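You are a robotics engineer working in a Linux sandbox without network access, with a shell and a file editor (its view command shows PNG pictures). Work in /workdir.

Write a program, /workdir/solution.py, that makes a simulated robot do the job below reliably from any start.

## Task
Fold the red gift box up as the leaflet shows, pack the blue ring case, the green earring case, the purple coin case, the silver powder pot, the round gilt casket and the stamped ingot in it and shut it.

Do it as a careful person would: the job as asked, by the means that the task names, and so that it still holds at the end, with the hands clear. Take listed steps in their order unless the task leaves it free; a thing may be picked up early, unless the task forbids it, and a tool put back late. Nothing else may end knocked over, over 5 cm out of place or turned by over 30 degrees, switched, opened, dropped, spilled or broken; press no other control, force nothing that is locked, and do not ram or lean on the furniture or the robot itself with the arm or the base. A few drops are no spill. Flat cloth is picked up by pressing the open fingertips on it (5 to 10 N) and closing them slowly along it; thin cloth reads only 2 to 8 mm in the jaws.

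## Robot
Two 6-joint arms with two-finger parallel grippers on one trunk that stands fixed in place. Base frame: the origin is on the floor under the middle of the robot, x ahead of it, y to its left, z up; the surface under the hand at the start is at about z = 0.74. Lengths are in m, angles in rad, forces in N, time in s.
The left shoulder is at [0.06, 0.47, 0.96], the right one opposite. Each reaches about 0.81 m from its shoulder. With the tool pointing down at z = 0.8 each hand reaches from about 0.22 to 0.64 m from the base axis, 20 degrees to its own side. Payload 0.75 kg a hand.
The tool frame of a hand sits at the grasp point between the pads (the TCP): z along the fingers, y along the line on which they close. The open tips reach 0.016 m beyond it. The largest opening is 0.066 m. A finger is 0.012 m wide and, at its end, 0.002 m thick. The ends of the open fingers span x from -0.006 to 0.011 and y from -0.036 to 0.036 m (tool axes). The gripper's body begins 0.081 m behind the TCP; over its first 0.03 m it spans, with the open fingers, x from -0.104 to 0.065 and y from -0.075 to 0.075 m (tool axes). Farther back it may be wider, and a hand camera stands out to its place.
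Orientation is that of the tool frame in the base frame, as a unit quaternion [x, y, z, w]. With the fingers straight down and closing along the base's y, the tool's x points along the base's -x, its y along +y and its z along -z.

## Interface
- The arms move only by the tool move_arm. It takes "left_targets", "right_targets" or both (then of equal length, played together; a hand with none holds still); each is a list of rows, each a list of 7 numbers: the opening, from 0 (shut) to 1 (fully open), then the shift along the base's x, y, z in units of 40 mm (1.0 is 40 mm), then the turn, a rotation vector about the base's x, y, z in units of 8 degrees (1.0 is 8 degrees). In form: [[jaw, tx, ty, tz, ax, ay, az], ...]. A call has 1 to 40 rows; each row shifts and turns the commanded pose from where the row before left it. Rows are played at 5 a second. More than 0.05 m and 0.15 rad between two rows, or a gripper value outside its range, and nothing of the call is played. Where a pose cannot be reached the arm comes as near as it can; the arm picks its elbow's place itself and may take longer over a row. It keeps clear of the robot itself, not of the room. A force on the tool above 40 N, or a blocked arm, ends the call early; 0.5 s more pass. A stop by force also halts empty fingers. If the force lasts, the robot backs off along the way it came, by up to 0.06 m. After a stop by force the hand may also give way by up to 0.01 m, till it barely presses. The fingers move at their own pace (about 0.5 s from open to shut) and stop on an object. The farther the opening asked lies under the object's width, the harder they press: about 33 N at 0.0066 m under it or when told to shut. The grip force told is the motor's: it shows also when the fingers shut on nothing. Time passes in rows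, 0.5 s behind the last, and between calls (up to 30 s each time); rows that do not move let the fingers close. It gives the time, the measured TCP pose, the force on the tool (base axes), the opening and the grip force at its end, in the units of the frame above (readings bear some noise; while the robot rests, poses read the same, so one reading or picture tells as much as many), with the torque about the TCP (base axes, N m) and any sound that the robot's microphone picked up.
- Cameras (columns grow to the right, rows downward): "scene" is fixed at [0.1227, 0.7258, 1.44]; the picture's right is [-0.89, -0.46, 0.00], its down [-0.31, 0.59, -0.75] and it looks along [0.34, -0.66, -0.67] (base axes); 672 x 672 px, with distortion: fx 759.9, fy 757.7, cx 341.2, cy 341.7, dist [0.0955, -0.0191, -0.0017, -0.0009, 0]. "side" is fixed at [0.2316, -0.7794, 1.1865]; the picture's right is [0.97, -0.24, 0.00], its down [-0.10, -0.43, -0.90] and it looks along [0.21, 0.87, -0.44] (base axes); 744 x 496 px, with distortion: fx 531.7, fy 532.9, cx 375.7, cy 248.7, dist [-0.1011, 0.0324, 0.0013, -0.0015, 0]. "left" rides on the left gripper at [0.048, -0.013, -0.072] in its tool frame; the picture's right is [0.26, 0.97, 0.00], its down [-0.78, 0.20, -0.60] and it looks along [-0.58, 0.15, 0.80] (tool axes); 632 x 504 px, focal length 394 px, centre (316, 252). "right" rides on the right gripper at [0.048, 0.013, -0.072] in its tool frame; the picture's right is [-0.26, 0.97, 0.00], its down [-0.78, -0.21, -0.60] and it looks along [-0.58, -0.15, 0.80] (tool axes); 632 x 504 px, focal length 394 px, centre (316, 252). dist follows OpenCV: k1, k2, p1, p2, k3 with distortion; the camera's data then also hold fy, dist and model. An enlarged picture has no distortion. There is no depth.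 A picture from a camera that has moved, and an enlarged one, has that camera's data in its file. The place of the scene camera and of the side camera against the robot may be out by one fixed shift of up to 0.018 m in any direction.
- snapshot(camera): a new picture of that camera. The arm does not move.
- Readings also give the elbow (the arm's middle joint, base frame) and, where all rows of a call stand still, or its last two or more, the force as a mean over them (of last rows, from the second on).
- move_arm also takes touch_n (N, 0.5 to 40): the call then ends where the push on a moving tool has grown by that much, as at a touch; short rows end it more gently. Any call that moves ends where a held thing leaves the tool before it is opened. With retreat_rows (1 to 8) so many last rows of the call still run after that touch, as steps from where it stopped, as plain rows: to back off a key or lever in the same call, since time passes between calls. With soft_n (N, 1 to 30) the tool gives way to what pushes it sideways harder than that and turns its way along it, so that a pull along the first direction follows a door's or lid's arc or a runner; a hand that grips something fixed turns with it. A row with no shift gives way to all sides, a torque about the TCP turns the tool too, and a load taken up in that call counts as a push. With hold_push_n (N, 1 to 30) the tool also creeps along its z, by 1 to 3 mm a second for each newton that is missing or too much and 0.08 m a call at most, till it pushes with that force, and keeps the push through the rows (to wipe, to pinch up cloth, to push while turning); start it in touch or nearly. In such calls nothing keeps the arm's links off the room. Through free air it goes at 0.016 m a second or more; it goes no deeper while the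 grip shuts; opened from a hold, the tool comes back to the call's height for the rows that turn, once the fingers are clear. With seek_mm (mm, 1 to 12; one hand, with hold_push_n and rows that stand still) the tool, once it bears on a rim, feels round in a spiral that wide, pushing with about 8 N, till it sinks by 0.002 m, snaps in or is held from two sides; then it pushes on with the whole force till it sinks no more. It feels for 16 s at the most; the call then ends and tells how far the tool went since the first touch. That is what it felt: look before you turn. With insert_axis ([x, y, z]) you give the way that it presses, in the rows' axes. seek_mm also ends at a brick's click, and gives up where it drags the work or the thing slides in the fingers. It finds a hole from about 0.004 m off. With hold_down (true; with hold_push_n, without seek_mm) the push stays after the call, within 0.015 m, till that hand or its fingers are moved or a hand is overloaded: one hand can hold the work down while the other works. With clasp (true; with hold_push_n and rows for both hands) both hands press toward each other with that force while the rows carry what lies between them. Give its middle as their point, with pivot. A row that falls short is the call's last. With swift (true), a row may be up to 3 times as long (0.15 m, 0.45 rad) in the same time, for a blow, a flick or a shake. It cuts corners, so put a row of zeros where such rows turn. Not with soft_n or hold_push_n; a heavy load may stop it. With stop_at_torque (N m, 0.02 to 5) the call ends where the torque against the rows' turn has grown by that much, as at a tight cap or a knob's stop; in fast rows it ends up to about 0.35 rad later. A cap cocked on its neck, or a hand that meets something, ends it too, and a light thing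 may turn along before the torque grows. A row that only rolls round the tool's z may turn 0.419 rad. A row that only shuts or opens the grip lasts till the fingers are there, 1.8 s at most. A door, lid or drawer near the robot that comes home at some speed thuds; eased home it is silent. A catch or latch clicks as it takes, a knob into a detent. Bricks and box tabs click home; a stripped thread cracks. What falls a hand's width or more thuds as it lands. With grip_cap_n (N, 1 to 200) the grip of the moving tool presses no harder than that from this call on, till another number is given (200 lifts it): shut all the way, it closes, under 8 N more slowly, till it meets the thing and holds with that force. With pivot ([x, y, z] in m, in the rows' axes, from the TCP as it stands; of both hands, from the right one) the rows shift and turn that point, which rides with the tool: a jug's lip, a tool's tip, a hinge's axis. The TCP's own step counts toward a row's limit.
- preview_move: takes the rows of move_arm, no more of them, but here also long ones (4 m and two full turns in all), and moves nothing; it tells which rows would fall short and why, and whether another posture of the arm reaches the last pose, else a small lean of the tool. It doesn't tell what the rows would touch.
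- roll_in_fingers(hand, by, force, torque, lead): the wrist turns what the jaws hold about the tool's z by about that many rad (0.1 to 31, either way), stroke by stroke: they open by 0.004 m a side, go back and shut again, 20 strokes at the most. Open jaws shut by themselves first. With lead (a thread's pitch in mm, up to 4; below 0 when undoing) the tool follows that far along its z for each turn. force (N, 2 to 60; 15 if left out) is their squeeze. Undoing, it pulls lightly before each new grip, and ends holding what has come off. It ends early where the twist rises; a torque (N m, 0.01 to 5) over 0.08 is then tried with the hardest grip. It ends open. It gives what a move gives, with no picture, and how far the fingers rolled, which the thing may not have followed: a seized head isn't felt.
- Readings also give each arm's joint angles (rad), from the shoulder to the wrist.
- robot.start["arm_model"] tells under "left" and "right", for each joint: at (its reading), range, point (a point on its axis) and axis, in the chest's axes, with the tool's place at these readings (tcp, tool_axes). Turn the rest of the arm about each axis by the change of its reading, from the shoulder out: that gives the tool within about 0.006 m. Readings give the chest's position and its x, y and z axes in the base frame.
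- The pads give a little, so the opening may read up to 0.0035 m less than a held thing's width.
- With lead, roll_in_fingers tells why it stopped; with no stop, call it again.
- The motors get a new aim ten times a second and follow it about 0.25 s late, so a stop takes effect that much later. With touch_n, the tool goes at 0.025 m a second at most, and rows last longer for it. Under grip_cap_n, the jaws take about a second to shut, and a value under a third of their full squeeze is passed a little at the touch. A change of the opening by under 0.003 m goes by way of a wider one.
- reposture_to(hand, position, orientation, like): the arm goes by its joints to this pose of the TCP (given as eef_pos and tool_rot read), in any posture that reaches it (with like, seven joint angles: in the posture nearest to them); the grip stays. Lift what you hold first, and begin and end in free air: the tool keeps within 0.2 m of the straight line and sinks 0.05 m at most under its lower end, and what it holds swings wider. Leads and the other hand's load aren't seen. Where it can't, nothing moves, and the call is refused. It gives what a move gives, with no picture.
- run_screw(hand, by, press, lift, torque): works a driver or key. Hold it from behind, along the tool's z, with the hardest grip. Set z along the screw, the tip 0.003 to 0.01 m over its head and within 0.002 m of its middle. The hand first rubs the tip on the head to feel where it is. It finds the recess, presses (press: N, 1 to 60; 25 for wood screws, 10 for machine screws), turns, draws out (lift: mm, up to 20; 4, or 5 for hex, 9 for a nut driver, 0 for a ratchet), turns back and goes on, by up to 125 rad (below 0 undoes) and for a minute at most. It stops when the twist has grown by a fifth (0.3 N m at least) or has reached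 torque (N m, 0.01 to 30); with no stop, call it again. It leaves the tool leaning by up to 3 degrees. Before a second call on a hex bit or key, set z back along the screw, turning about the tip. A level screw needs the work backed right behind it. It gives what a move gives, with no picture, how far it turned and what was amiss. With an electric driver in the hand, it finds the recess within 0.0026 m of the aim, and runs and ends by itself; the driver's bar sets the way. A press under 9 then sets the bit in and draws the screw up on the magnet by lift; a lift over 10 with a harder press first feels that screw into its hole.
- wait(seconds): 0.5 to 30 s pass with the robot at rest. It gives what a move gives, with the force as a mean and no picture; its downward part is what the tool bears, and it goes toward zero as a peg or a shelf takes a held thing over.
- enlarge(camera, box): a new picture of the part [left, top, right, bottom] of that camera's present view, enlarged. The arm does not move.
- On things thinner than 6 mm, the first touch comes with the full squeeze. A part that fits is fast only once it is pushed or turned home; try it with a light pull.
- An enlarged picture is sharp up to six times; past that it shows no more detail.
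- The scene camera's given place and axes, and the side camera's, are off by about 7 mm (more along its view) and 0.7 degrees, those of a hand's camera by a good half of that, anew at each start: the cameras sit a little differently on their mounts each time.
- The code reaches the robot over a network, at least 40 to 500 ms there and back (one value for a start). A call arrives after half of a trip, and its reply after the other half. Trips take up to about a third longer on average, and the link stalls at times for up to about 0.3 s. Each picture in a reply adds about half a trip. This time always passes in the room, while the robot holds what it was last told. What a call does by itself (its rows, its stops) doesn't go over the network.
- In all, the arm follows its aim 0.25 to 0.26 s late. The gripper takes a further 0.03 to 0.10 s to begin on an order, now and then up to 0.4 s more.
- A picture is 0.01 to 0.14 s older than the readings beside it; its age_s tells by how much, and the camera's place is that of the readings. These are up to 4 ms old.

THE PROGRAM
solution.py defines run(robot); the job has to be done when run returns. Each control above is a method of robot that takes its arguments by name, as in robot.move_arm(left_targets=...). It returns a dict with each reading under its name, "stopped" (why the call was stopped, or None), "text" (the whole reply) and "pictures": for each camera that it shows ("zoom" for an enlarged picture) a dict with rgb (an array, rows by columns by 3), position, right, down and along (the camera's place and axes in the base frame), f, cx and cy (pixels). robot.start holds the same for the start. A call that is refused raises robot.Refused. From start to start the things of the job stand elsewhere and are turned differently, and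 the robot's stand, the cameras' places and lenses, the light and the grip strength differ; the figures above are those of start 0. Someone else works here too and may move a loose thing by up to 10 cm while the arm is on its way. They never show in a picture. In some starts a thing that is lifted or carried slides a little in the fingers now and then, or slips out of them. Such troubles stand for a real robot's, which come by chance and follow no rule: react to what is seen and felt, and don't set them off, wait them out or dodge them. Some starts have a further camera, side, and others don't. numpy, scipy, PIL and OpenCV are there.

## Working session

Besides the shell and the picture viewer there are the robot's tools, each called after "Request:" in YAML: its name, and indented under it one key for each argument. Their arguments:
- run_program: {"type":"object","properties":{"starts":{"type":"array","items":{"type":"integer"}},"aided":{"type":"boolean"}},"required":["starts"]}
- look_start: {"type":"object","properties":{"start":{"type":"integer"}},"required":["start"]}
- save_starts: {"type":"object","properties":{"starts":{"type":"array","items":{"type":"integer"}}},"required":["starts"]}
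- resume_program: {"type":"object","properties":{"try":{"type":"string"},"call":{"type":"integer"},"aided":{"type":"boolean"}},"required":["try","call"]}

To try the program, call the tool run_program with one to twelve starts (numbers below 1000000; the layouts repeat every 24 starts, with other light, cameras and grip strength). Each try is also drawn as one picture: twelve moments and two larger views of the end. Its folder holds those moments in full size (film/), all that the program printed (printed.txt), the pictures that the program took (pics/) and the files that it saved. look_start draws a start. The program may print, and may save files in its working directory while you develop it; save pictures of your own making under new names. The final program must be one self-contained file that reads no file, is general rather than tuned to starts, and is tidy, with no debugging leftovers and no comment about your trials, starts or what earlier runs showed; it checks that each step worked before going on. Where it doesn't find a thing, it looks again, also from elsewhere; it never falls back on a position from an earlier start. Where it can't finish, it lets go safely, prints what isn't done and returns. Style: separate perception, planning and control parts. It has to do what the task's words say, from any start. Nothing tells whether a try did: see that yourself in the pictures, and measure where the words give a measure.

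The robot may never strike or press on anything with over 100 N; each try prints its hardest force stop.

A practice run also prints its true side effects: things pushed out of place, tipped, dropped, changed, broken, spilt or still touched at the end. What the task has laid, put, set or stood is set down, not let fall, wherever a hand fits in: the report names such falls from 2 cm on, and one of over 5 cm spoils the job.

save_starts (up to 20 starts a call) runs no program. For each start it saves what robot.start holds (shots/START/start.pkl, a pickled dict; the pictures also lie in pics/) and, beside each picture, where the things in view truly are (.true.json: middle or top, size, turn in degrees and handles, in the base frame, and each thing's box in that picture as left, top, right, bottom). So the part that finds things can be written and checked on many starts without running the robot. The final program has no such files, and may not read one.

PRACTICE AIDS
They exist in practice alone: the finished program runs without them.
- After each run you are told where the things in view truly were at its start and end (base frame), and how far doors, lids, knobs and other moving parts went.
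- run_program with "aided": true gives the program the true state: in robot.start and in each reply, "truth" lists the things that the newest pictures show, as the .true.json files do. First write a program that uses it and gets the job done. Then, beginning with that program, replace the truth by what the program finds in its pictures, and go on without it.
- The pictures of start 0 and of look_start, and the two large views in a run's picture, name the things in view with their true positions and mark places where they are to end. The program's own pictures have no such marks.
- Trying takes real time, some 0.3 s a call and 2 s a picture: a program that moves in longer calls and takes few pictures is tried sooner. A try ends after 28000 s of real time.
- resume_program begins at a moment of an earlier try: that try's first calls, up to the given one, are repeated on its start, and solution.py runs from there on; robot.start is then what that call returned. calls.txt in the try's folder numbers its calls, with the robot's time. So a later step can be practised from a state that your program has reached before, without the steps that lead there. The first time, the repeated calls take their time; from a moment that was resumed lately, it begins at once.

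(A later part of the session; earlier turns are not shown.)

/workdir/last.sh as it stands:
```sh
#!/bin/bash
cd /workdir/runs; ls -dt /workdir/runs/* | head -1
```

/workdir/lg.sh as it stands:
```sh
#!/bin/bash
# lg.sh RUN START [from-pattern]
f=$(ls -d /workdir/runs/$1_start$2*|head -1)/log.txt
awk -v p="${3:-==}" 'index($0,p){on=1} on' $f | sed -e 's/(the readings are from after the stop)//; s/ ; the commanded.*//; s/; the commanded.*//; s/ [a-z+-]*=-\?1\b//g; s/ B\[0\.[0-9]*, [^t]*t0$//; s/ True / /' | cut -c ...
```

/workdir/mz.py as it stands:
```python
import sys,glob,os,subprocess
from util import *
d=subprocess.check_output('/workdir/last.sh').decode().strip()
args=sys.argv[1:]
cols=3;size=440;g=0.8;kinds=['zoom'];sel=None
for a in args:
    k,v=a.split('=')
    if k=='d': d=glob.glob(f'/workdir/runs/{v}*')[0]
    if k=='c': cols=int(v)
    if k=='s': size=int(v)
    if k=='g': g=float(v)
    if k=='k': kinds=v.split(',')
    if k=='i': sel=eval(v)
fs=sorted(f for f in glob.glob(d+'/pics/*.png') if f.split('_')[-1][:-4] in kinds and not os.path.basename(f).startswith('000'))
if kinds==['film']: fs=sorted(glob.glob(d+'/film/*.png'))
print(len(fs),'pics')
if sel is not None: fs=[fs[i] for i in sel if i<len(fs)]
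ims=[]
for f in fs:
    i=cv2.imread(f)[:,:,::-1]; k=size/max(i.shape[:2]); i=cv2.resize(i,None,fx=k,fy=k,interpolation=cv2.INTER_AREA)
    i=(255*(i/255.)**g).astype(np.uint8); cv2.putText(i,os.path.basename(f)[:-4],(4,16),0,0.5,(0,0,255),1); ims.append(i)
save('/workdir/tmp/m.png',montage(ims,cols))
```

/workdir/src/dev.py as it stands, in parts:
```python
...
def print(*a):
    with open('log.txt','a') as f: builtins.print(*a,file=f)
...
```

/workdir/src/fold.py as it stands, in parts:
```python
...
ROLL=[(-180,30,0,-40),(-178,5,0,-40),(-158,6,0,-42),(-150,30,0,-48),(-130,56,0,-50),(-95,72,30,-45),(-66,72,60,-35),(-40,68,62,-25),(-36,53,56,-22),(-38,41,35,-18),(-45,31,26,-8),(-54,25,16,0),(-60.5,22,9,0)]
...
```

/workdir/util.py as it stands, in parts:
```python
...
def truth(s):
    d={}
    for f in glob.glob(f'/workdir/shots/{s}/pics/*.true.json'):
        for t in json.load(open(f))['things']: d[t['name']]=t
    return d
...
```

Request:
run_program:
  starts: [3,17,20,15,12,7]
  aided: true

```text
start 3: the program ran to its end; ended at 610 s after 217 calls; force stops 0; side effects: none; picture: runs/019_start3/film.png
truly, at the start (base frame, m): red gift box middle [0.447, -0.121, 0.741], turned -11.0 degrees; blue ring case middle [0.544, 0.217, 0.75], turned 103.0 degrees; red gift box inside top [0.447, -0.119, 0.743], turned -11.0 degrees; green earring case middle [0.403, 0.402, 0.749], turned 153.0 degrees; purple coin case middle [0.437, -0.362, 0.748], turned 47.0 degrees; silver powder pot middle [0.365, 0.329, 0.75], turned 140.0 degrees; round gilt casket middle [0.416, -0.472, 0.75], turned 180.0 degrees; stamped ingot middle [0.536, -0.367, 0.748], turned -124.0 degrees; red gift box wall top middle [0.425, -0.238, 0.741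], turned to -0.0 degrees (shut 90.0, open 0.0); red gift box left lid wing middle [0.373, 0.079, 0.741], turned to 0.0 degrees (shut 90.0, open 0.0); red gift box front wall middle [0.43, -0.212, 0.741], turned to -0.0 degrees (shut 90.0, open 0.0); red gift box inner wall middle [0.42, -0.264, 0.741], turned to -0.0 degrees (shut 90.0, open 0.0); red gift box left back ear middle [0.346, -0.008, 0.741], turned to 0.0 degrees (shut 90.0, open 0.0); red gift box left front ear middle [0.312, -0.192, 0.741], turned to -0.0 degrees (shut 90.0, open 0.0); red gift box lid middle [0.48, 0.056, 0.741], turned to -0.0 degrees (shut 90.0, open 0.0); red gift box right front ear middle [0.547, -0.236, 0.741], turned to -0.0 degrees (shut 90.0, open 0.0)
truly, at the end (base frame, m): red gift box middle [0.431, -0.023, 0.742], turned 0.0 degrees; blue ring case middle [0.531, 0.32, 0.75], turned 57.0 degrees; red gift box inside top [0.431, -0.021, 0.743], turned 0.0 degrees; green earring case middle [0.403, 0.402, 0.749], turned 153.0 degrees; purple coin case middle [0.437, -0.362, 0.748], turned 47.0 degrees; silver powder pot middle [0.356, 0.365, 0.75], turned 110.0 degrees; round gilt casket middle [0.416, -0.472, 0.75], turned 180.0 degrees; stamped ingot middle [0.536, -0.367, 0.748], turned -124.0 degrees; red gift box left back ear middle [0.359, 0.044, 0.767], turned to 87.4 degrees (shut 90.0, open 0.0); red gift box left lid wing middle [0.321, 0.161, 0.742], turned to 0.1 degrees (shut 90.0, open 0.0); red gift box back wall middle [0.431, 0.07, 0.742], turned to -0.1 degrees (shut 90.0, open 0.0); red gift box lid middle [0.431, 0.158, 0.742], turned to 0.0 degrees (shut 90.0, open 0.0); red gift box left side middle [0.333, -0.023, 0.765], turned to 86.6 degrees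 (shut 90.0, open 0.0); red gift box lid flap middle [0.431, 0.241, 0.742], turned to 0.1 degrees (shut 90.0, open 0.0); red gift box right back ear middle [0.504, 0.045, 0.768], turned to 85.6 degrees (shut 90.0, open 0.0); red gift box left front ear middle [0.362, -0.091, 0.767], turned to 84.5 degrees (shut 90.0, open 0.0)
truly, parts that move: red gift box wall top turns from 90 (shut) to 0 (open) degrees: -0 at the start, -0.3 to 56.4 on the way, 25.9 at the end; red gift box left lid wing turns from 90 (shut) to 0 (open) degrees: 0 at the start, 0 to 0.1 on the way, 0.1 at the end; red gift box front wall turns from 90 (shut) to 0 (open) degrees: -0 at the start, -0.6 to 90.6 on the way, 50.8 at the end; red gift box inner wall turns from 90 (shut) to 0 (open) degrees: -0 at the start, -0 to 124.4 on the way, 70.6 at the end; red gift box left back ear turns from 90 (shut) to 0 (open) degrees: 0 at the start, -20.4 to 155 on the way, 87.4 at the end; red gift box left front ear turns from 90 (shut) to 0 (open) degrees: -0 at the start, -20.1 to 155.4 on the way, 84.5 at the end; red gift box lid turns from 90 (shut) to 0 (open) degrees: -0 at the start, -0.2 to 1.1 on the way, 0 at the end; red gift box right front ear turns from 90 (shut) to 0 (open) degrees: -0 at the start, -11.2 to 152.8 on the way, 81.7 at the end

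start 17: the program ran to its end; ended at 116 s after 56 calls; force stops 0; side effects: none; picture: runs/019_start17/film.png
truly, at the start (base frame, m): red gift box middle [0.425, -0.102, 0.741], turned -8.0 degrees; blue ring case middle [0.431, 0.284, 0.75], turned 10.0 degrees; red gift box inside top [0.425, -0.1, 0.743], turned -8.0 degrees; green earring case middle [0.482, 0.399, 0.749], turned 10.0 degrees; purple coin case middle [0.339, -0.318, 0.748], turned -168.0 degrees; silver powder pot middle [0.527, 0.249, 0.75], turned -57.0 degrees; round gilt casket middle [0.405, -0.377, 0.75], turned 22.0 degrees; stamped ingot middle [0.481, -0.408, 0.748], turned 6.0 degrees; red gift box left lid wing middle [0.343, 0.095, 0.741], turned to 0.0 degrees (shut 90.0, open 0.0); red gift box left back ear middle [0.32, 0.007, 0.741], turned to 0.0 degrees (shut 90.0, open 0.0); red gift box lid middle [0.452, 0.076, 0.741], turned to -0.0 degrees (shut 90.0, open 0.0); red gift box lid flap middle [0.464, 0.158, 0.741], turned to 0.0 degrees (shut 90.0, open 0.0); red gift box inner wall middle [0.404, -0.247, 0.741], turned to -0.0 degrees (shut 90.0, open 0.0); red gift box wall top middle [0.408, -0.22, 0.741], turned to -0.0 degrees (shut 90.0, open 0.0); red gift box front wall middle [0.412, -0.194, 0.741], turned to -0.0 degrees (shut 90.0, open 0.0); red gift box left front ear middle [0.293, -0.178, 0.741], turned to -0.0 degrees (shut 90.0, open 0.0)
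truly, at the end (base frame, m): red gift box middle [0.459, -0.096, 0.742], turned -7.0 degrees; blue ring case middle [0.431, 0.284, 0.75], turned 10.0 degrees; red gift box inside top [0.46, -0.095, 0.743], turned -7.0 degrees; green earring case middle [0.482, 0.399, 0.749], turned 10.0 degrees; purple coin case middle [0.339, -0.318, 0.748], turned -168.0 degrees; silver powder pot middle [0.527, 0.249, 0.75], turned -57.0 degrees; round gilt casket middle [0.405, -0.377, 0.75], turned 22.0 degrees; stamped ingot middle [0.481, -0.408, 0.748], turned 6.0 degrees; red gift box left front ear middle [0.345, -0.177, 0.765], turned to -14.7 degrees (shut 90.0, open 0.0); red gift box left side middle [0.363, -0.085, 0.765], turned to 88.5 degrees (shut 90.0, open 0.0); red gift box wall top middle [0.445, -0.215, 0.742], turned to -0.0 degrees (shut 90.0, open 0.0); red gift box inner wall middle [0.442, -0.241, 0.742], turned to -0.0 degrees (shut 90.0, open 0.0); red gift box front wall middle [0.449, -0.189, 0.742], turned to 0.3 degrees (shut 90.0, open 0.0); red gift box left back ear middle [0.367, 0.006, 0.765], turned to -14.9 degrees (shut 90.0, open 0.0); red gift box back wall middle [0.47, -0.004, 0.742], turned to -0.0 degrees (shut 90.0, open 0.0); red gift box right front ear middle [0.567, -0.205, 0.742], turned to 0.2 degrees (shut 90.0, open 0.0)
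truly, parts that move: red gift box left lid wing turns from 90 (shut) to 0 (open) degrees: 0 at the start, 0 to 0.4 on the way, 0.4 at the end; red gift box left back ear turns from 90 (shut) to 0 (open) degrees: 0 at the start, -39 to 0 on the way, -14.9 at the end; red gift box lid turns from 90 (shut) to 0 (open) degrees: -0 at the start, -0 to -0 on the way, -0 at the end; red gift box lid flap turns from 90 (shut) to 0 (open) degrees: 0 at the start, 0 to 0 on the way, 0 at the end; red gift box inner wall turns from 90 (shut) to 0 (open) degrees: -0 at the start, -0 to -0 on the way, -0 at the end; red gift box wall top turns from 90 (shut) to 0 (open) degrees: -0 at the start, -0 to -0 on the way, -0 at the end; red gift box front wall turns from 90 (shut) to 0 (open) degrees: -0 at the start, -0 to 0.3 on the way, 0.3 at the end; red gift box left front ear turns from 90 (shut) to 0 (open) degrees: -0 at the start, -38.6 to -0 on the way, -14.7 at the end

start 20: the program ran to its end; ended at 79 s after 35 calls; force stops 0; side effects: none; picture: runs/019_start20/film.png
truly, at the start (base frame, m): red gift box middle [0.45, -0.073, 0.741], turned -2.0 degrees; blue ring case middle [0.611, 0.303, 0.75], turned 32.0 degrees; red gift box inside top [0.45, -0.072, 0.743], turned -2.0 degrees; green earring case middle [0.445, 0.317, 0.749], turned -61.0 degrees; purple coin case middle [0.368, -0.409, 0.748], turned 10.0 degrees; silver powder pot middle [0.395, 0.393, 0.75], turned -15.0 degrees; round gilt casket middle [0.665, -0.326, 0.75], turned -113.0 degrees; stamped ingot middle [0.497, -0.338, 0.748], turned -84.0 degrees; red gift box left lid wing middle [0.348, 0.114, 0.741], turned to 0.0 degrees (shut 90.0, open 0.0);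 red gift box left back ear middle [0.334, 0.024, 0.741], turned to 0.0 degrees (shut 90.0, open 0.0); red gift box lid middle [0.458, 0.107, 0.741], turned to -0.0 degrees (shut 90.0, open 0.0); red gift box lid flap middle [0.461, 0.19, 0.741], turned to 0.0 degrees (shut 90.0, open 0.0); red gift box left front ear middle [0.327, -0.163, 0.741], turned to -0.0 degrees (shut 90.0, open 0.0); red gift box back wall middle [0.454, 0.019, 0.741], turned to -0.0 degrees (shut 90.0, open 0.0); red gift box wall top middle [0.446, -0.193, 0.741], turned to -0.0 degrees (shut 90.0, open 0.0); red gift box inner wall middle [0.445, -0.219, 0.741], turned to -0.0 degrees (shut 90.0, open 0.0)
truly, at the end (base frame, m): red gift box middle [0.461, -0.071, 0.741], turned -2.0 degrees; blue ring case middle [0.611, 0.303, 0.75], turned 32.0 degrees; red gift box inside top [0.461, -0.07, 0.743], turned -2.0 degrees; green earring case middle [0.445, 0.317, 0.749], turned -61.0 degrees; purple coin case middle [0.368, -0.409, 0.748], turned 10.0 degrees; silver powder pot middle [0.395, 0.393, 0.75], turned -15.0 degrees; round gilt casket middle [0.665, -0.326, 0.75], turned -113.0 degrees; stamped ingot middle [0.497, -0.338, 0.748], turned -84.0 degrees; red gift box left front ear middle [0.342, -0.161, 0.757], turned to 0.0 degrees (shut 90.0, open 0.0); red gift box left side middle [0.346, -0.066, 0.757], turned to 40.4 degrees (shut 90.0, open 0.0); red gift box wall top middle [0.455, -0.191, 0.742], turned to -0.0 degrees (shut 90.0, open 0.0); red gift box front wall middle [0.457, -0.164, 0.742], turned to 0.4 degrees (shut 90.0, open 0.0); red gift box inner wall middle [0.454, -0.217, 0.742], turned to -0.0 degrees (shut 90.0, open 0.0); red gift box left back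 ear middle [0.35, 0.026, 0.757], turned to 0.0 degrees (shut 90.0, open 0.0); red gift box back wall middle [0.465, 0.021, 0.741], turned to 0.0 degrees (shut 90.0, open 0.0); red gift box lid flap middle [0.472, 0.192, 0.742], turned to 0.0 degrees (shut 90.0, open 0.0)
truly, parts that move: red gift box left lid wing turns from 90 (shut) to 0 (open) degrees: 0 at the start, 0 to 0.1 on the way, 0.1 at the end; red gift box left back ear turns from 90 (shut) to 0 (open) degrees: 0 at the start, 0 to 0 on the way, 0 at the end; red gift box lid turns from 90 (shut) to 0 (open) degrees: -0 at the start, -0 to -0 on the way, -0 at the end; red gift box lid flap turns from 90 (shut) to 0 (open) degrees: 0 at the start, 0 to 0 on the way, 0 at the end; red gift box left front ear turns from 90 (shut) to 0 (open) degrees: -0 at the start, -0 to -0 on the way, 0 at the end; red gift box back wall turns from 90 (shut) to 0 (open) degrees: -0 at the start, -0 to 0.1 on the way, 0 at the end; red gift box wall top turns from 90 (shut) to 0 (open) degrees: -0 at the start, -0 to -0 on the way, -0 at the end; red gift box inner wall turns from 90 (shut) to 0 (open) degrees: -0 at the start, -0 to -0 on the way, -0 at the end

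start 15: the program ran to its end; ended at 74 s after 39 calls; force stops 0; side effects: none; picture: runs/019_start15/film.png
truly, at the start (base frame, m): red gift box middle [0.455, -0.056, 0.741], turned 7.0 degrees; blue ring case middle [0.408, 0.312, 0.75], turned -145.0 degrees; red gift box inside top [0.455, -0.054, 0.743], turned 7.0 degrees; green earring case middle [0.582, 0.318, 0.749], turned 104.0 degrees; purple coin case middle [0.587, -0.371, 0.748], turned -107.0 degrees; silver powder pot middle [0.501, 0.351, 0.75], turned -116.0 degrees; round gilt casket middle [0.34, -0.392, 0.75], turned -68.0 degrees; stamped ingot middle [0.43, -0.294, 0.748], turned -88.0 degrees; red gift box left front ear middle [0.347, -0.165, 0.741], turned to -0.0 degrees (shut 90.0, open 0.0); red gift box left side middle [0.336, -0.071, 0.741], turned to 0.0 degrees (shut 90.0, open 0.0); red gift box front wall middle [0.466, -0.148, 0.741], turned to -0.0 degrees (shut 90.0, open 0.0); red gift box wall top middle [0.47, -0.175, 0.741], turned to -0.0 degrees (shut 90.0, open 0.0); red gift box left back ear middle [0.324, 0.021, 0.741], turned to 0.0 degrees (shut 90.0, open 0.0); red gift box inner wall middle [0.473, -0.201, 0.741], turned to -0.0 degrees (shut 90.0, open 0.0); red gift box left lid wing middle [0.323, 0.112, 0.741], turned to 0.0 degrees (shut 90.0, open 0.0); red gift box back wall middle [0.443, 0.036, 0.741], turned to -0.0 degrees (shut 90.0, open 0.0)
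truly, at the end (base frame, m): red gift box middle [0.476, -0.04, 0.741], turned 10.0 degrees; blue ring case middle [0.408, 0.312, 0.75], turned -145.0 degrees; red gift box inside top [0.475, -0.038, 0.743], turned 10.0 degrees; green earring case middle [0.582, 0.318, 0.749], turned 104.0 degrees; purple coin case middle [0.587, -0.371, 0.748], turned -107.0 degrees; silver powder pot middle [0.501, 0.351, 0.75], turned -116.0 degrees; round gilt casket middle [0.34, -0.392, 0.75], turned -68.0 degrees; stamped ingot middle [0.43, -0.294, 0.748], turned -88.0 degrees; red gift box left side middle [0.361, -0.061, 0.754], turned to 32.7 degrees (shut 90.0, open 0.0); red gift box left front ear middle [0.378, -0.154, 0.754], turned to 0.0 degrees (shut 90.0, open 0.0); red gift box left back ear middle [0.345, 0.03, 0.754], turned to 0.0 degrees (shut 90.0, open 0.0); red gift box front wall middle [0.492, -0.131, 0.742], turned to 0.3 degrees (shut 90.0, open 0.0); red gift box wall top middle [0.497, -0.158, 0.742], turned to -0.1 degrees (shut 90.0, open 0.0); red gift box inner wall middle [0.502, -0.184, 0.742], turned to -0.0 degrees (shut 90.0, open 0.0); red gift box back wall middle [0.459, 0.052, 0.741], turned to 0.0 degrees (shut 90.0, open 0.0); red gift box left lid wing middle [0.335, 0.121, 0.742], turned to 0.2 degrees (shut 90.0, open 0.0)
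truly, parts that move: red gift box left front ear turns from 90 (shut) to 0 (open) degrees: -0 at the start, -0 to -0 on the way, 0 at the end; red gift box left side turns from 90 (shut) to 0 (open) degrees: 0 at the start, 0 to 69.8 on the way, 32.7 at the end; red gift box front wall turns from 90 (shut) to 0 (open) degrees: -0 at the start, -0 to 0.7 on the way, 0.3 at the end; red gift box wall top turns from 90 (shut) to 0 (open) degrees: -0 at the start, -0.1 to -0 on the way, -0.1 at the end; red gift box left back ear turns from 90 (shut) to 0 (open) degrees: 0 at the start, 0 to 0 on the way, 0 at the end; red gift box inner wall turns from 90 (shut) to 0 (open) degrees: -0 at the start, -0 to -0 on the way, -0 at the end; red gift box left lid wing turns from 90 (shut) to 0 (open) degrees: 0 at the start, 0 to 0.3 on the way, 0.2 at the end; red gift box back wall turns from 90 (shut) to 0 (open) degrees: -0 at the start, -0 to 0.1 on the way, 0 at the end

start 12: the program ran to its end; ended at 496 s after 216 calls; force stops 0; side effects: none; picture: runs/019_start12/film.png
truly, at the start (base frame, m): red gift box middle [0.473, -0.032, 0.741], turned 22.0 degrees; blue ring case middle [0.464, 0.315, 0.75], turned 149.0 degrees; red gift box inside top [0.472, -0.03, 0.743], turned 22.0 degrees; green earring case middle [0.541, 0.275, 0.749], turned 126.0 degrees; purple coin case middle [0.419, -0.428, 0.748], turned 32.0 degrees; silver powder pot middle [0.645, 0.268, 0.75], turned -148.0 degrees; round gilt casket middle [0.344, -0.389, 0.75], turned 149.0 degrees; stamped ingot middle [0.548, -0.419, 0.748], turned 26.0 degrees; red gift box left lid wing middle [0.303, 0.097, 0.741], turned to 0.0 degrees (shut 90.0, open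 0.0); red gift box lid middle [0.406, 0.135, 0.741], turned to -0.0 degrees (shut 90.0, open 0.0); red gift box left front ear middle [0.397, -0.165, 0.741], turned to -0.0 degrees (shut 90.0, open 0.0); red gift box lid flap middle [0.375, 0.212, 0.741], turned to 0.0 degrees (shut 90.0, open 0.0); red gift box left back ear middle [0.327, 0.009, 0.741], turned to 0.0 degrees (shut 90.0, open 0.0); red gift box left side middle [0.361, -0.077, 0.741], turned to 0.0 degrees (shut 90.0, open 0.0); red gift box back wall middle [0.438, 0.054, 0.741], turned to -0.0 degrees (shut 90.0, open 0.0); red gift box right lid wing middle [0.507, 0.179, 0.741], turned to 0.0 degrees (shut 90.0, open 0.0)
truly, at the end (base frame, m): red gift box middle [0.41, -0.042, 0.741], turned 2.0 degrees; blue ring case middle [0.457, 0.372, 0.75], turned -180.0 degrees; red gift box inside top [0.41, -0.04, 0.743], turned 2.0 degrees; green earring case middle [0.544, 0.305, 0.749], turned 141.0 degrees; purple coin case middle [0.419, -0.428, 0.748], turned 32.0 degrees; silver powder pot middle [0.645, 0.268, 0.75], turned -148.0 degrees; round gilt casket middle [0.344, -0.389, 0.75], turned 149.0 degrees; stamped ingot middle [0.548, -0.419, 0.748], turned 26.0 degrees; red gift box left front ear middle [0.341, -0.115, 0.769], turned to 78.9 degrees (shut 90.0, open 0.0); red gift box left side middle [0.311, -0.045, 0.765], turned to 81.7 degrees (shut 90.0, open 0.0); red gift box inner wall middle [0.414, -0.174, 0.765], turned to 62.6 degrees (shut 90.0, open 0.0); red gift box front wall middle [0.413, -0.135, 0.742], turned to 2.2 degrees (shut 90.0, open 0.0); red gift box wall top middle [0.414, -0.161, 0.744], turned to 1.7 degrees (shut 90.0, open 0.0); red gift box left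 back ear middle [0.335, 0.023, 0.769], turned to 87.4 degrees (shut 90.0, open 0.0); red gift box right front ear middle [0.482, -0.111, 0.767], turned to 78.5 degrees (shut 90.0, open 0.0); red gift box back wall middle [0.408, 0.051, 0.742], turned to 0.0 degrees (shut 90.0, open 0.0)
truly, parts that move: red gift box left lid wing turns from 90 (shut) to 0 (open) degrees: 0 at the start, 0 to 0 on the way, 0 at the end; red gift box lid turns from 90 (shut) to 0 (open) degrees: -0 at the start, -0.3 to 1.5 on the way, -0 at the end; red gift box left front ear turns from 90 (shut) to 0 (open) degrees: -0 at the start, -7.6 to 154.3 on the way, 78.9 at the end; red gift box lid flap turns from 90 (shut) to 0 (open) degrees: 0 at the start, 0 to 0.1 on the way, 0.1 at the end; red gift box left back ear turns from 90 (shut) to 0 (open) degrees: 0 at the start, -7.6 to 155.2 on the way, 87.4 at the end; red gift box left side turns from 90 (shut) to 0 (open) degrees: 0 at the start, 0 to 138.2 on the way, 81.7 at the end; red gift box back wall turns from 90 (shut) to 0 (open) degrees: -0 at the start, -0.9 to 0.7 on the way, 0 at the end; red gift box right lid wing turns from 90 (shut) to 0 (open) degrees: 0 at the start, 0 to 0.1 on the way, 0.1 at the end

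start 7: the program ran to its end; ended at 372 s after 171 calls; force stops 0; side effects: gift box left back ear is still touched; picture: runs/019_start7/film.png
truly, at the start (base frame, m): red gift box middle [0.461, -0.071, 0.741], turned 20.0 degrees; blue ring case middle [0.376, 0.277, 0.75], turned 25.0 degrees; red gift box inside top [0.461, -0.07, 0.743], turned 20.0 degrees; green earring case middle [0.388, 0.411, 0.749], turned 104.0 degrees; purple coin case middle [0.389, -0.418, 0.748], turned 140.0 degrees; silver powder pot middle [0.541, 0.375, 0.75], turned 177.0 degrees; round gilt casket middle [0.318, -0.286, 0.75], turned -151.0 degrees; stamped ingot middle [0.638, -0.411, 0.748], turned -142.0 degrees; red gift box left front ear middle [0.38, -0.201, 0.741], turned to -0.0 degrees (shut 90.0, open 0.0); red gift box left lid wing middle [0.296, 0.064, 0.741], turned to 0.0 degrees (shut 90.0, open 0.0); red gift box lid middle [0.4, 0.098, 0.741], turned to -0.0 degrees (shut 90.0, open 0.0); red gift box lid flap middle [0.372, 0.176, 0.741], turned to 0.0 degrees (shut 90.0, open 0.0); red gift box left side middle [0.348, -0.112, 0.741], turned to 0.0 degrees (shut 90.0, open 0.0); red gift box back wall middle [0.43, 0.016, 0.741], turned to -0.0 degrees (shut 90.0, open 0.0); red gift box left back ear middle [0.317, -0.025, 0.741], turned to 0.0 degrees (shut 90.0, open 0.0); red gift box front wall middle [0.493, -0.159, 0.741], turned to -0.0 degrees (shut 90.0, open 0.0)
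truly, at the end (base frame, m): red gift box middle [0.313, 0.017, 0.741], turned 30.0 degrees; blue ring case middle [0.379, 0.368, 0.75], turned 3.0 degrees; red gift box inside top [0.312, 0.018, 0.743], turned 30.0 degrees; green earring case middle [0.388, 0.413, 0.749], turned 102.0 degrees; purple coin case middle [0.389, -0.418, 0.748], turned 140.0 degrees; silver powder pot middle [0.541, 0.375, 0.75], turned 177.0 degrees; round gilt casket middle [0.318, -0.286, 0.75], turned -151.0 degrees; stamped ingot middle [0.638, -0.411, 0.748], turned -142.0 degrees; red gift box back wall middle [0.267, 0.097, 0.742], turned to 0.1 degrees (shut 90.0, open 0.0); red gift box left back ear middle [0.185, 0.049, 0.765], turned to 11.6 degrees (shut 90.0, open 0.0); red gift box lid middle [0.223, 0.173, 0.742], turned to -0.1 degrees (shut 90.0, open 0.0); red gift box right back ear middle [0.37, 0.156, 0.746], turned to 1.0 degrees (shut 90.0, open 0.0); red gift box right lid wing middle [0.316, 0.23, 0.742], turned to 1.2 degrees (shut 90.0, open 0.0); red gift box left lid wing middle [0.126, 0.121, 0.742], turned to 0.1 degrees (shut 90.0, open 0.0); red gift box left side middle [0.227, -0.033, 0.765], turned to 82.7 degrees (shut 90.0, open 0.0); red gift box lid flap middle [0.181, 0.245, 0.741], turned to 0.0 degrees (shut 90.0, open 0.0)
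truly, parts that move: red gift box left front ear turns from 90 (shut) to 0 (open) degrees: -0 at the start, -6.3 to -0 on the way, -0.3 at the end; red gift box left lid wing turns from 90 (shut) to 0 (open) degrees: 0 at the start, 0 to 0.1 on the way, 0.1 at the end; red gift box lid turns from 90 (shut) to 0 (open) degrees: -0 at the start, -0.6 to 0.2 on the way, -0.1 at the end; red gift box lid flap turns from 90 (shut) to 0 (open) degrees: 0 at the start, 0 to 0 on the way, 0 at the end; red gift box left side turns from 90 (shut) to 0 (open) degrees: 0 at the start, 0 to 137.3 on the way, 82.7 at the end; red gift box back wall turns from 90 (shut) to 0 (open) degrees: -0 at the start, -0 to 1.1 on the way, 0.1 at the end; red gift box left back ear turns from 90 (shut) to 0 (open) degrees: 0 at the start, -6.3 to 17.6 on the way, 11.6 at the end; red gift box front wall turns from 90 (shut) to 0 (open) degrees: -0 at the start, -0 to 0.5 on the way, 0.1 at the end
```

```bash
cd /workdir; cat > lg2.sh <<'E'
#!/bin/bash
# compact log: lg2.sh RUN START [from] : drops estimate angle lists & unrelated truth
./lg.sh "$@" | grep -vE "guess|lever|^ +(File|~|\^|try|Traceback)" | sed -E 's/ r\[[^]]*\]//; s/(\]) ([a-z+-]+=-?[0-9]+ )+\|/\1 |/' | cut -c1-${W:-130}
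E
chmod +x lg2.sh; ./lg2.sh 019 3 | grep -E "dwell|wrap|==|rror|Failed|False|TEXT" | head -40; ./lg2.sh 019 3 "== front" | head -40
```

```text
== side- right lean 4
   TEXT stopped in row 9 (right hand): the held thing left the tool
#34 wrap a23->135,16 r e[-5.1 -1.0 -2.2] F[-12 -11 23] o11.9 g0 | side-=130
#39 wrap a43->146,24 r e[-7.5 1.4 1.0] F[-11 -8 4] o22.4 g0 | side-=112
   TEXT stopped in row 16 (right hand): the held thing left the tool
#40 wrap a43->146,24 r e[-5.3 2.3 -1.9] F[2 2 19] o20.1 g0 | side-=115
#41 dwell25 r e[-4.5 2.6 -1.9] F[-2 -0 17] o20.5 g0 | side-=115
#46 wrap a46->146,27 r e[-2.0 -0.4 2.1] F[1 0 2] o28.2 g2 | side-=140 fear-=-12 bear-=-13
   TEXT stopped in row 16 (right hand): the held thing left the tool
#47 wrap a46->146,27 r e[-2.5 -0.1 1.4] F[3 2 14] o25.7 g5 | side-=142 fear-=-11 bear-=-11
#48 dwell25 r e[-2.7 0.1 -0.6] F[1 0 12] o25.4 g3 | side-=145 fear-=-20 bear-=-20
#50 look r False (0, 169, 2.8) (36, 82) B[0.4763 -0.1144 -6.7] | side-=86 fear-=-7 bear-=-7
== carry right 0 [ 0.4825 -0.1086 -0.0946] [0.41  0.055 0.   ]
== side+ left lean 18
#86 wrap a25->135,17 l e[2.2 1.5 -1.0] F[3 -2 18] o13.8 g1 | side+=135 side-=86
#91 wrap a44->146,25 l e[6.0 1.1 8.2] F[2 -2 2] o25.9 g2 | side+=122 side-=86
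   TEXT stopped in row 16 (left hand): the held thing left the tool
#92 wrap a44->146,25 l e[-2.2 4.3 0.5] F[2 -2 7] o23.7 g0 | side+=126 side-=86
#93 dwell25 l e[-2.4 4.3 0.2] F[0 0 10] o23.6 g0 | side+=126 side-=85
#98 wrap a47->146,27 l e[4.6 0.0 3.1] F[-1 2 12] o25.7 g5 | side+=142 bear+=-11 fear+=-11 side-=85
#99 dwell25 l e[9.7 6.8 -0.0] F[2 1 11] o25.1 g0 | side+=117 side-=85
#101 look l False (0, 58, 1.4) (0, 0) B[0.3709 0.0571 5.2] | side+=82
#107 wrap a47->146,27 l e[7.6 0.8 1.8] F[0 0 9] o25.0 g2 | side+=142 bear+=-10 fear+=-10 side-=85
#108 dwell25 l e[9.5 2.5 1.0] F[2 -0 9] o25.6 g2 | side+=137 bear+=-6 fear+=-6 side-=85
== carry left 0 [0.3427 0.062  0.089 ] [0.395 0.05  0.   ]
== bear- left (-1, 0, 0)
#126 dwell15 l e[0.5 -2.2 0.4] F[3 -5 1] o2.3 g14 | bear-=155 side-=85 fear-=-7
== bear+ left (-1, 0, 0)
#133 dwell15 l e[-1.8 -1.1 -1.7] F[-7 5 1] o2.3 g14 | bear+=152 side+=85 fear-=-7 B[0.402, 0.052, 0.743],1,t1
== carry left 0 [0.3979 0.0538 0.0124] [ 0.405 -0.06   0.   ]
== fear- right (1, 0, 0)
#149 look r False (20, 44, 0.4)  B[0.4092 -0.0607 0.7] | fear-=-7 side-=86
== fear+ right (1, 0, 0)
== inner right lean 4
== front lean 0
#179 look r False (20, 26, 0.1)  B[0.4059 -0.0552 0.9] | bear+=86 inner=22 bear-=88 side+=83 side-=86
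#202 look r False (15, 17, 0.1)  B[0.4059 -0.0552 0.9] | top=26 inner=71 fear-=85 front=51 fear+=82
== carry left 0 [ 0.4057 -0.0548  0.0189] [ 0.43 -0.02  0.  ]
#211 look l False (32, 90, 0.2)  B[0.4256 -0.0215 -0.2] | side-=87 bear-=87 fear-=84 inner=71 front=51 top=26
#213 look l False (84, 204, 0.8)  B[0.4256 -0.0215 -0.2] | bear-=87 side-=87 fear-=84 bear+=86 inner=71
== front lean 0
#179 look r False (20, 26, 0.1)  B[0.4059 -0.0552 0.9] | bear+=86 inner=22 bear-=88 side+=83 side-=86
#181 roll2 r e[1.0 -4.7 -2.8] F[-7 -4 4] o0.0 g26 | inner=21 bear+=86 bear-=88 side+=83 fear+=80
#182 roll4 r e[4.9 -6.0 -5.0] F[-2 -2 -9] o0.0 g26 | inner=39 top=10 bear+=86 front=19 bear-=88 side+=83 fear+=80
#183 roll6 r e[7.6 -4.7 0.5] F[-7 -5 6] o59.8 g0 | top=15 inner=57 front=64 bear+=86 fear+=84 bear-=87 fear-=84
#185 roll7 r e[7.5 -3.9 -0.3] F[-5 -5 5] o62.5 g0 | top=14 inner=56 front=87 bear+=86 fear+=89 fear-=89 bear-=87
#186 roll8 r e[7.7 -3.5 1.5] F[-3 -4 7] o56.4 g1 | top=15 inner=79 front=88 bear+=86 fear+=89 fear-=89 bear-=87
#187 roll9 r e[6.3 -3.7 1.0] F[-6 -6 6] o35.2 g1 | top=14 inner=104 front=88 bear+=86 fear+=89 fear-=89 bear-=87
#189 roll10 r e[6.4 0.0 6.5] F[-6 -7 15] o26.2 g5 | top=16 inner=112 front=91 bear+=86 fear+=91 fear-=91 bear-=87
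#190 roll11 r e[4.1 2.7 6.7] F[-4 -5 13] o23.5 g29 | top=24 inner=116 front=90 bear+=86 fear+=90 fear-=90 bear-=87
#192 roll12 r e[4.2 3.0 9.3] F[5 4 17] o18.1 g25 | top=31 inner=119 front=90 bear+=86 fear+=90 fear-=90 bear-=87
#193 squeeze r e[4.4 0.4 8.1] F[-4 -4 16] o11.4 g25 | top=43 inner=124 front=90 bear+=86 fear+=90 fear-=90 bear-=87
#195 down r e[4.2 -3.1 9.7] F[-11 -13 36] o8.1 g28 | top=56 inner=122 front=91 bear+=86 fear+=90 fear-=90 bear-=87
#197 off r e[-4.1 -1.1 -11.4] F[-1 -0 -6] o65.8 g0 | inner=71 bear+=86 top=26 front=51 bear-=87 side+=83 fear-=85
#202 look r False (15, 17, 0.1)  B[0.4059 -0.0552 0.9] | top=26 inner=71 fear-=85 front=51 fear+=82
#204 look r (126, 197, 5.3)  B[0.4057 -0.0548 1.1] | fear-=85 side-=87 inner=71 top=26 front=51 bear-=87 fear+=
== carry left 0 [ 0.4057 -0.0548  0.0189] [ 0.43 -0.02  0.  ]
#208 grasp l e[1.5 1.3 -0.8] F[2 -4 6] o1.6 g33 | side-=87 bear-=87 fear-=85 inner=71 front=51 top=26
#209 carry l e[-4.3 -1.1 0.2] F[8 -14 -2] o1.6 g33 | side-=87 bear-=87 fear-=85 inner=71 front=51 top=26 B[0.431, -0.023, 0.742],0
   felt [ 0.4256 -0.0215 -0.003 ]
#211 look l False (32, 90, 0.2)  B[0.4256 -0.0215 -0.2] | side-=87 bear-=87 fear-=84 inner=71 front=51 top=26
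#213 look l False (84, 204, 0.8)  B[0.4256 -0.0215 -0.2] | bear-=87 side-=87 fear-=84 bear+=86 inner=71
#215 look l False (112, 226, 0.7)  B[0.4256 -0.0215 -0.2] | bear-=87 side-=87 fear-=84 bear+=86
#217 look l False (79, 240, 0.4)  B[0.4256 -0.0215 -0.2] | bear-=87 side-=87 bear+=86 fear-=84
Traceback (most recent call last):
<run_path>.Failed: the box is not where it should be
```

```bash
cd /workdir && for k in 17 20 15; do echo "--- $k"; ./lg2.sh 019 $k | tail -9; done; echo --- 12; ./lg2.sh 019 12 | grep -A1 -E "dwell" ; ./lg2.sh 019 12 "== inner" | tail -22
```

```text
--- 17
#50 look r False (0, 89, 0.4) (7, 10) B[0.4504 -0.1009 -6.9] | side-=88 fear-=-15 bear-=-15
#52 look r False (0, 177, 0.2) (9, 62) B[0.4504 -0.1009 -6.9] | fear-=-15 side-=88 bear-=-15
#54 look r False (0, 144, 0.2) (11, 60) B[0.4504 -0.1009 -6.9] | fear-=-15 side-=88 bear-=-15
#56 look r False (0, 137, 3.7) (3, 27) B[0.4504 -0.1009 -6.9] | fear-=-15 side-=88 bear-=-15
Traceback (most recent call last):
<run_path>.Failed: the box is not where it should be

--- 20
#29 look r False (0, 78, 0.2) (7, 15) B[0.4596 -0.0672 -2.8] | side-=40
#31 look r False (0, 182, 1.4) (9, 40) B[0.4596 -0.0672 -2.8] | side-=40
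#33 look r False (0, 73, 0.3) (0, 0) B[0.4596 -0.0672 -2.8] | side-=40
#35 look r False (0, 119, 1.2) (0, 24) B[0.4596 -0.0672 -2.8] | side-=40
Traceback (most recent call last):
<run_path>.Failed: the box is not where it should be

--- 15
#36 shut r e[-0.5 -0.2 0.3] F[-12 -7 27] o58.2 g11 | side-=17
#37 turn->69,46 r e[-2.3 2.7 -0.9] F[-13 -3 22] o41.1 g12 | side-=70
#39 look r (75, 114, 2.3) (31, 37) B[0.4692 -0.0386 10.5] | side-=33
Traceback (most recent call last):
<run_path>.Failed: no hand reaches the side-

--- 12
#49 dwell8 l e[-23.9 -3.5 -0.3] F[-5 3 10] o14.8 g0 | side-=112
#51 look l (64, 77, 2.4) (32, 33) B[0.4832 -0.0332 19.9] | side-=73
--
#55 dwell8 l e[-17.8 -1.4 0.6] F[-1 -5 15] o19.8 g4 | side-=138 bear-=-8 fear-=-8
#57 look l (59, 69, 0.3) (26, 27) B[0.4848 -0.0304 19.5] | side-=81
--
#61 dwell8 l e[-16.8 -1.5 0.0] F[-1 -3 18] o19.1 g3 | side-=137 bear-=-6 fear-=-6
#63 look l (57, 68, 0.2) (25, 27) B[0.4874 -0.0306 19.4] | side-=81
--
#104 dwell8 l e[5.7 3.1 4.6] F[-1 3 14] o17.2 g5 | side+=142 bear+=-13 fear+=-13 side-=80
#106 look l (69, 73, 1.0) (43, 45) B[0.3457 0.0709 3.8] | side+=81
--
#110 dwell8 l e[3.9 3.5 5.5] F[-1 3 12] o18.9 g4 | side+=146 bear+=-22 fear+=-22 side-=80
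#112 look l (57, 72, 0.7) (29, 44) B[0.3407 0.0740 4.1] | side+=87 bear+=-7 fear+=-6
--
#128 dwell5 l e[1.0 -2.3 2.4] F[5 -8 -1] o2.8 g11 | bear-=155 inner=2 side-=82 front=-3 fear+=-6 B[0.401, 0.054, 0.742],1,t1
#129 off l e[1.7 -1.6 -1.6] F[0 -0 -7] o66.0 g0 | bear-=88 fear+=-6 side-=82
--
#135 dwell5 l e[1.6 -0.1 -1.6] F[-13 10 2] o2.4 g14 | bear+=154 side+=84 fear+=-6
#136 off l e[1.9 -0.5 -5.9] F[2 -2 -7] o66.1 g0 | bear+=88 fear+=-6 side+=85
#187 look r False (44, 77, 0.3)  B[0.4070 -0.0427 1.3] | bear+=88 inner=36 bear-=87 side+=87 top=3 side-=82
#189 roll2 r e[2.3 -0.1 -0.8] F[-6 -3 4] o0.3 g26 | inner=36 top=3 bear+=88 bear-=87 side+=87 fear+=78
#190 roll4 r e[3.4 -4.3 -3.7] F[0 -2 -7] o0.3 g26 | inner=58 top=8 bear+=88 front=12 bear-=87 side+=87 fear+=78
#191 roll6 r e[7.8 -8.1 -2.3] F[-8 -10 5] o60.2 g2 | inner=75 top=12 bear+=88 front=8 fear+=78 bear-=87 side+=87
#193 roll7 r e[9.0 -10.2 -2.2] F[-8 -11 3] o62.7 g2 | inner=100 bear+=88 front=16 top=14 fear+=78 bear-=87 fear-=79
#194 roll8 r e[9.1 -7.8 0.2] F[-9 -10 4] o55.8 g1 | inner=124 front=10 bear+=88 fear+=78 top=13 fear-=79 bear-=87
#195 roll9 r e[1.2 1.8 -0.0] F[-7 -7 2] o34.8 g0 | bear+=88 front=2 fear+=78 top=2 inner=63 fear-=79 bear-=87
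#197 roll10 r e[1.2 3.1 0.8] F[-7 -7 2] o25.6 g0 | front=2 bear+=88 fear+=78 top=2 fear-=79 inner=63 bear-=87
#198 roll11 r e[2.1 2.8 0.3] F[-8 -9 2] o16.1 g0 | front=2 bear+=88 fear+=78 top=2 inner=63 fear-=79 bear-=87
#200 roll12 r e[1.8 2.2 -0.8] F[8 7 -2] o7.9 g0 | front=2 bear+=88 fear+=78 top=2 inner=63 fear-=79 bear-=87
#201 squeeze r e[2.7 0.9 -0.6] F[5 4 -4] o0.0 g25 | front=2 bear+=88 fear+=78 top=2 inner=63 fear-=79 bear-=87
#203 down r e[-3.0 -4.8 -14.6] F[-4 -6 5] o0.0 g25 | front=2 top=2 bear+=88 inner=63 fear+=78 fear-=79 bear-=87
#205 off r e[3.2 1.1 -3.3] F[1 1 -6] o66.2 g0 | bear+=88 bear-=87 side+=87 fear+=78 inner=63 front=2 fear-=79
#210 look r False (0, 23, 0.0)  B[0.4070 -0.0427 1.3] | inner=63 top=2 fear-=79 front=2 fear+=78
#212 look r False (98, 180, 1.4)  B[0.4070 -0.0427 1.3] | side-=82 fear-=79 bear-=87 front=2 inner=63 top=2 fea
#214 look r False (127, 234, 1.2)  B[0.4070 -0.0427 1.3] | fear-=79 side-=82 bear-=87 front=2 inner=63 top=2 fe
#216 look r False (68, 231, 1.5)  B[0.4070 -0.0427 1.3] | fear-=79 side-=82 inner=63 front=2 top=2 bear-=87 fea
Traceback (most recent call last):
<run_path>.Failed: the box is not where it should be
```

```bash
cd /workdir
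python3 mz.py d=019_start3 k=zoom c=3 s=500; grep -i -E "sound|click|thud" runs/019_start3/log.txt | head; python3 - <<'E'
from util import *
T=truth(6)
for n,t in T.items():
    if n.startswith('red'): print(n[13:],{k:v for k,v in t.items() if k not in('name','box')})
E
```

```text
6 pics
 {'centre': [0.455, -0.005, 0.741], 'size': [0.193, 0.138, 0.003], 'yaw': 2.0, 'tilt': 0, 'foot_top_z': [0.74, 0.743]}
inside {'top': [0.455, -0.003, 0.743], 'size': [0.166, 0.101], 'yaw': 2.0}
lid flap {'centre': [0.444, 0.258, 0.741], 'handles': [[0.444, 0.27, 0.741]], 'moves': 'turns', 'axis': [1.0, 0.04, 0.0], 'pivot': [0.445, 0.239, 0.741], 'now': 0.0, 'shut_open': [90.0, 0.0]}
left front ear {'centre': [0.339, -0.104, 0.741], 'handles': [[0.349, -0.127, 0.741]], 'moves': 'turns', 'axis': [-1.0, -0.04, 0.0], 'pivot': [0.337, -0.075, 0.741], 'now': -0.0, 'shut_open': [90.0, 0.0]}
lid {'centre': [0.447, 0.175, 0.741], 'moves': 'turns', 'axis': [1.0, 0.04, 0.0], 'pivot': [0.45, 0.111, 0.741], 'now': -0.0, 'shut_open': [90.0, 0.0]}
left side {'centre': [0.335, -0.01, 0.741], 'moves': 'turns', 'axis': [-0.04, 1.0, 0.0], 'pivot': [0.358, -0.009, 0.741], 'now': 0.0, 'shut_open': [90.0, 0.0]}
left lid wing {'centre': [0.338, 0.174, 0.741], 'handles': [[0.324, 0.184, 0.741]], 'moves': 'turns', 'axis': [-0.04, 1.0, 0.0], 'pivot': [0.356, 0.172, 0.741], 'now': 0.0, 'shut_open': [90.0, 0.0]}
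wall top {'centre': [0.46, -0.124, 0.741], 'moves': 'turns', 'axis': [-1.0, -0.04, 0.0], 'pivot': [0.459, -0.121, 0.741], 'now': -0.0, 'shut_open': [90.0, 0.0]}
front wall {'centre': [0.458, -0.098, 0.741], 'moves': 'turns', 'axis': [-1.0, -0.04, 0.0], 'pivot': [0.458, -0.074, 0.741], 'now': -0.0, 'shut_open': [90.0, 0.0]}
inner wall {'centre': [0.461, -0.151, 0.741], 'handles': [[0.461, -0.166, 0.741]], 'moves': 'turns', 'axis': [-1.0, -0.04, 0.0], 'pivot': [0.46, -0.128, 0.741], 'now': -0.0, 'shut_open': [90.0, 0.0]}
```

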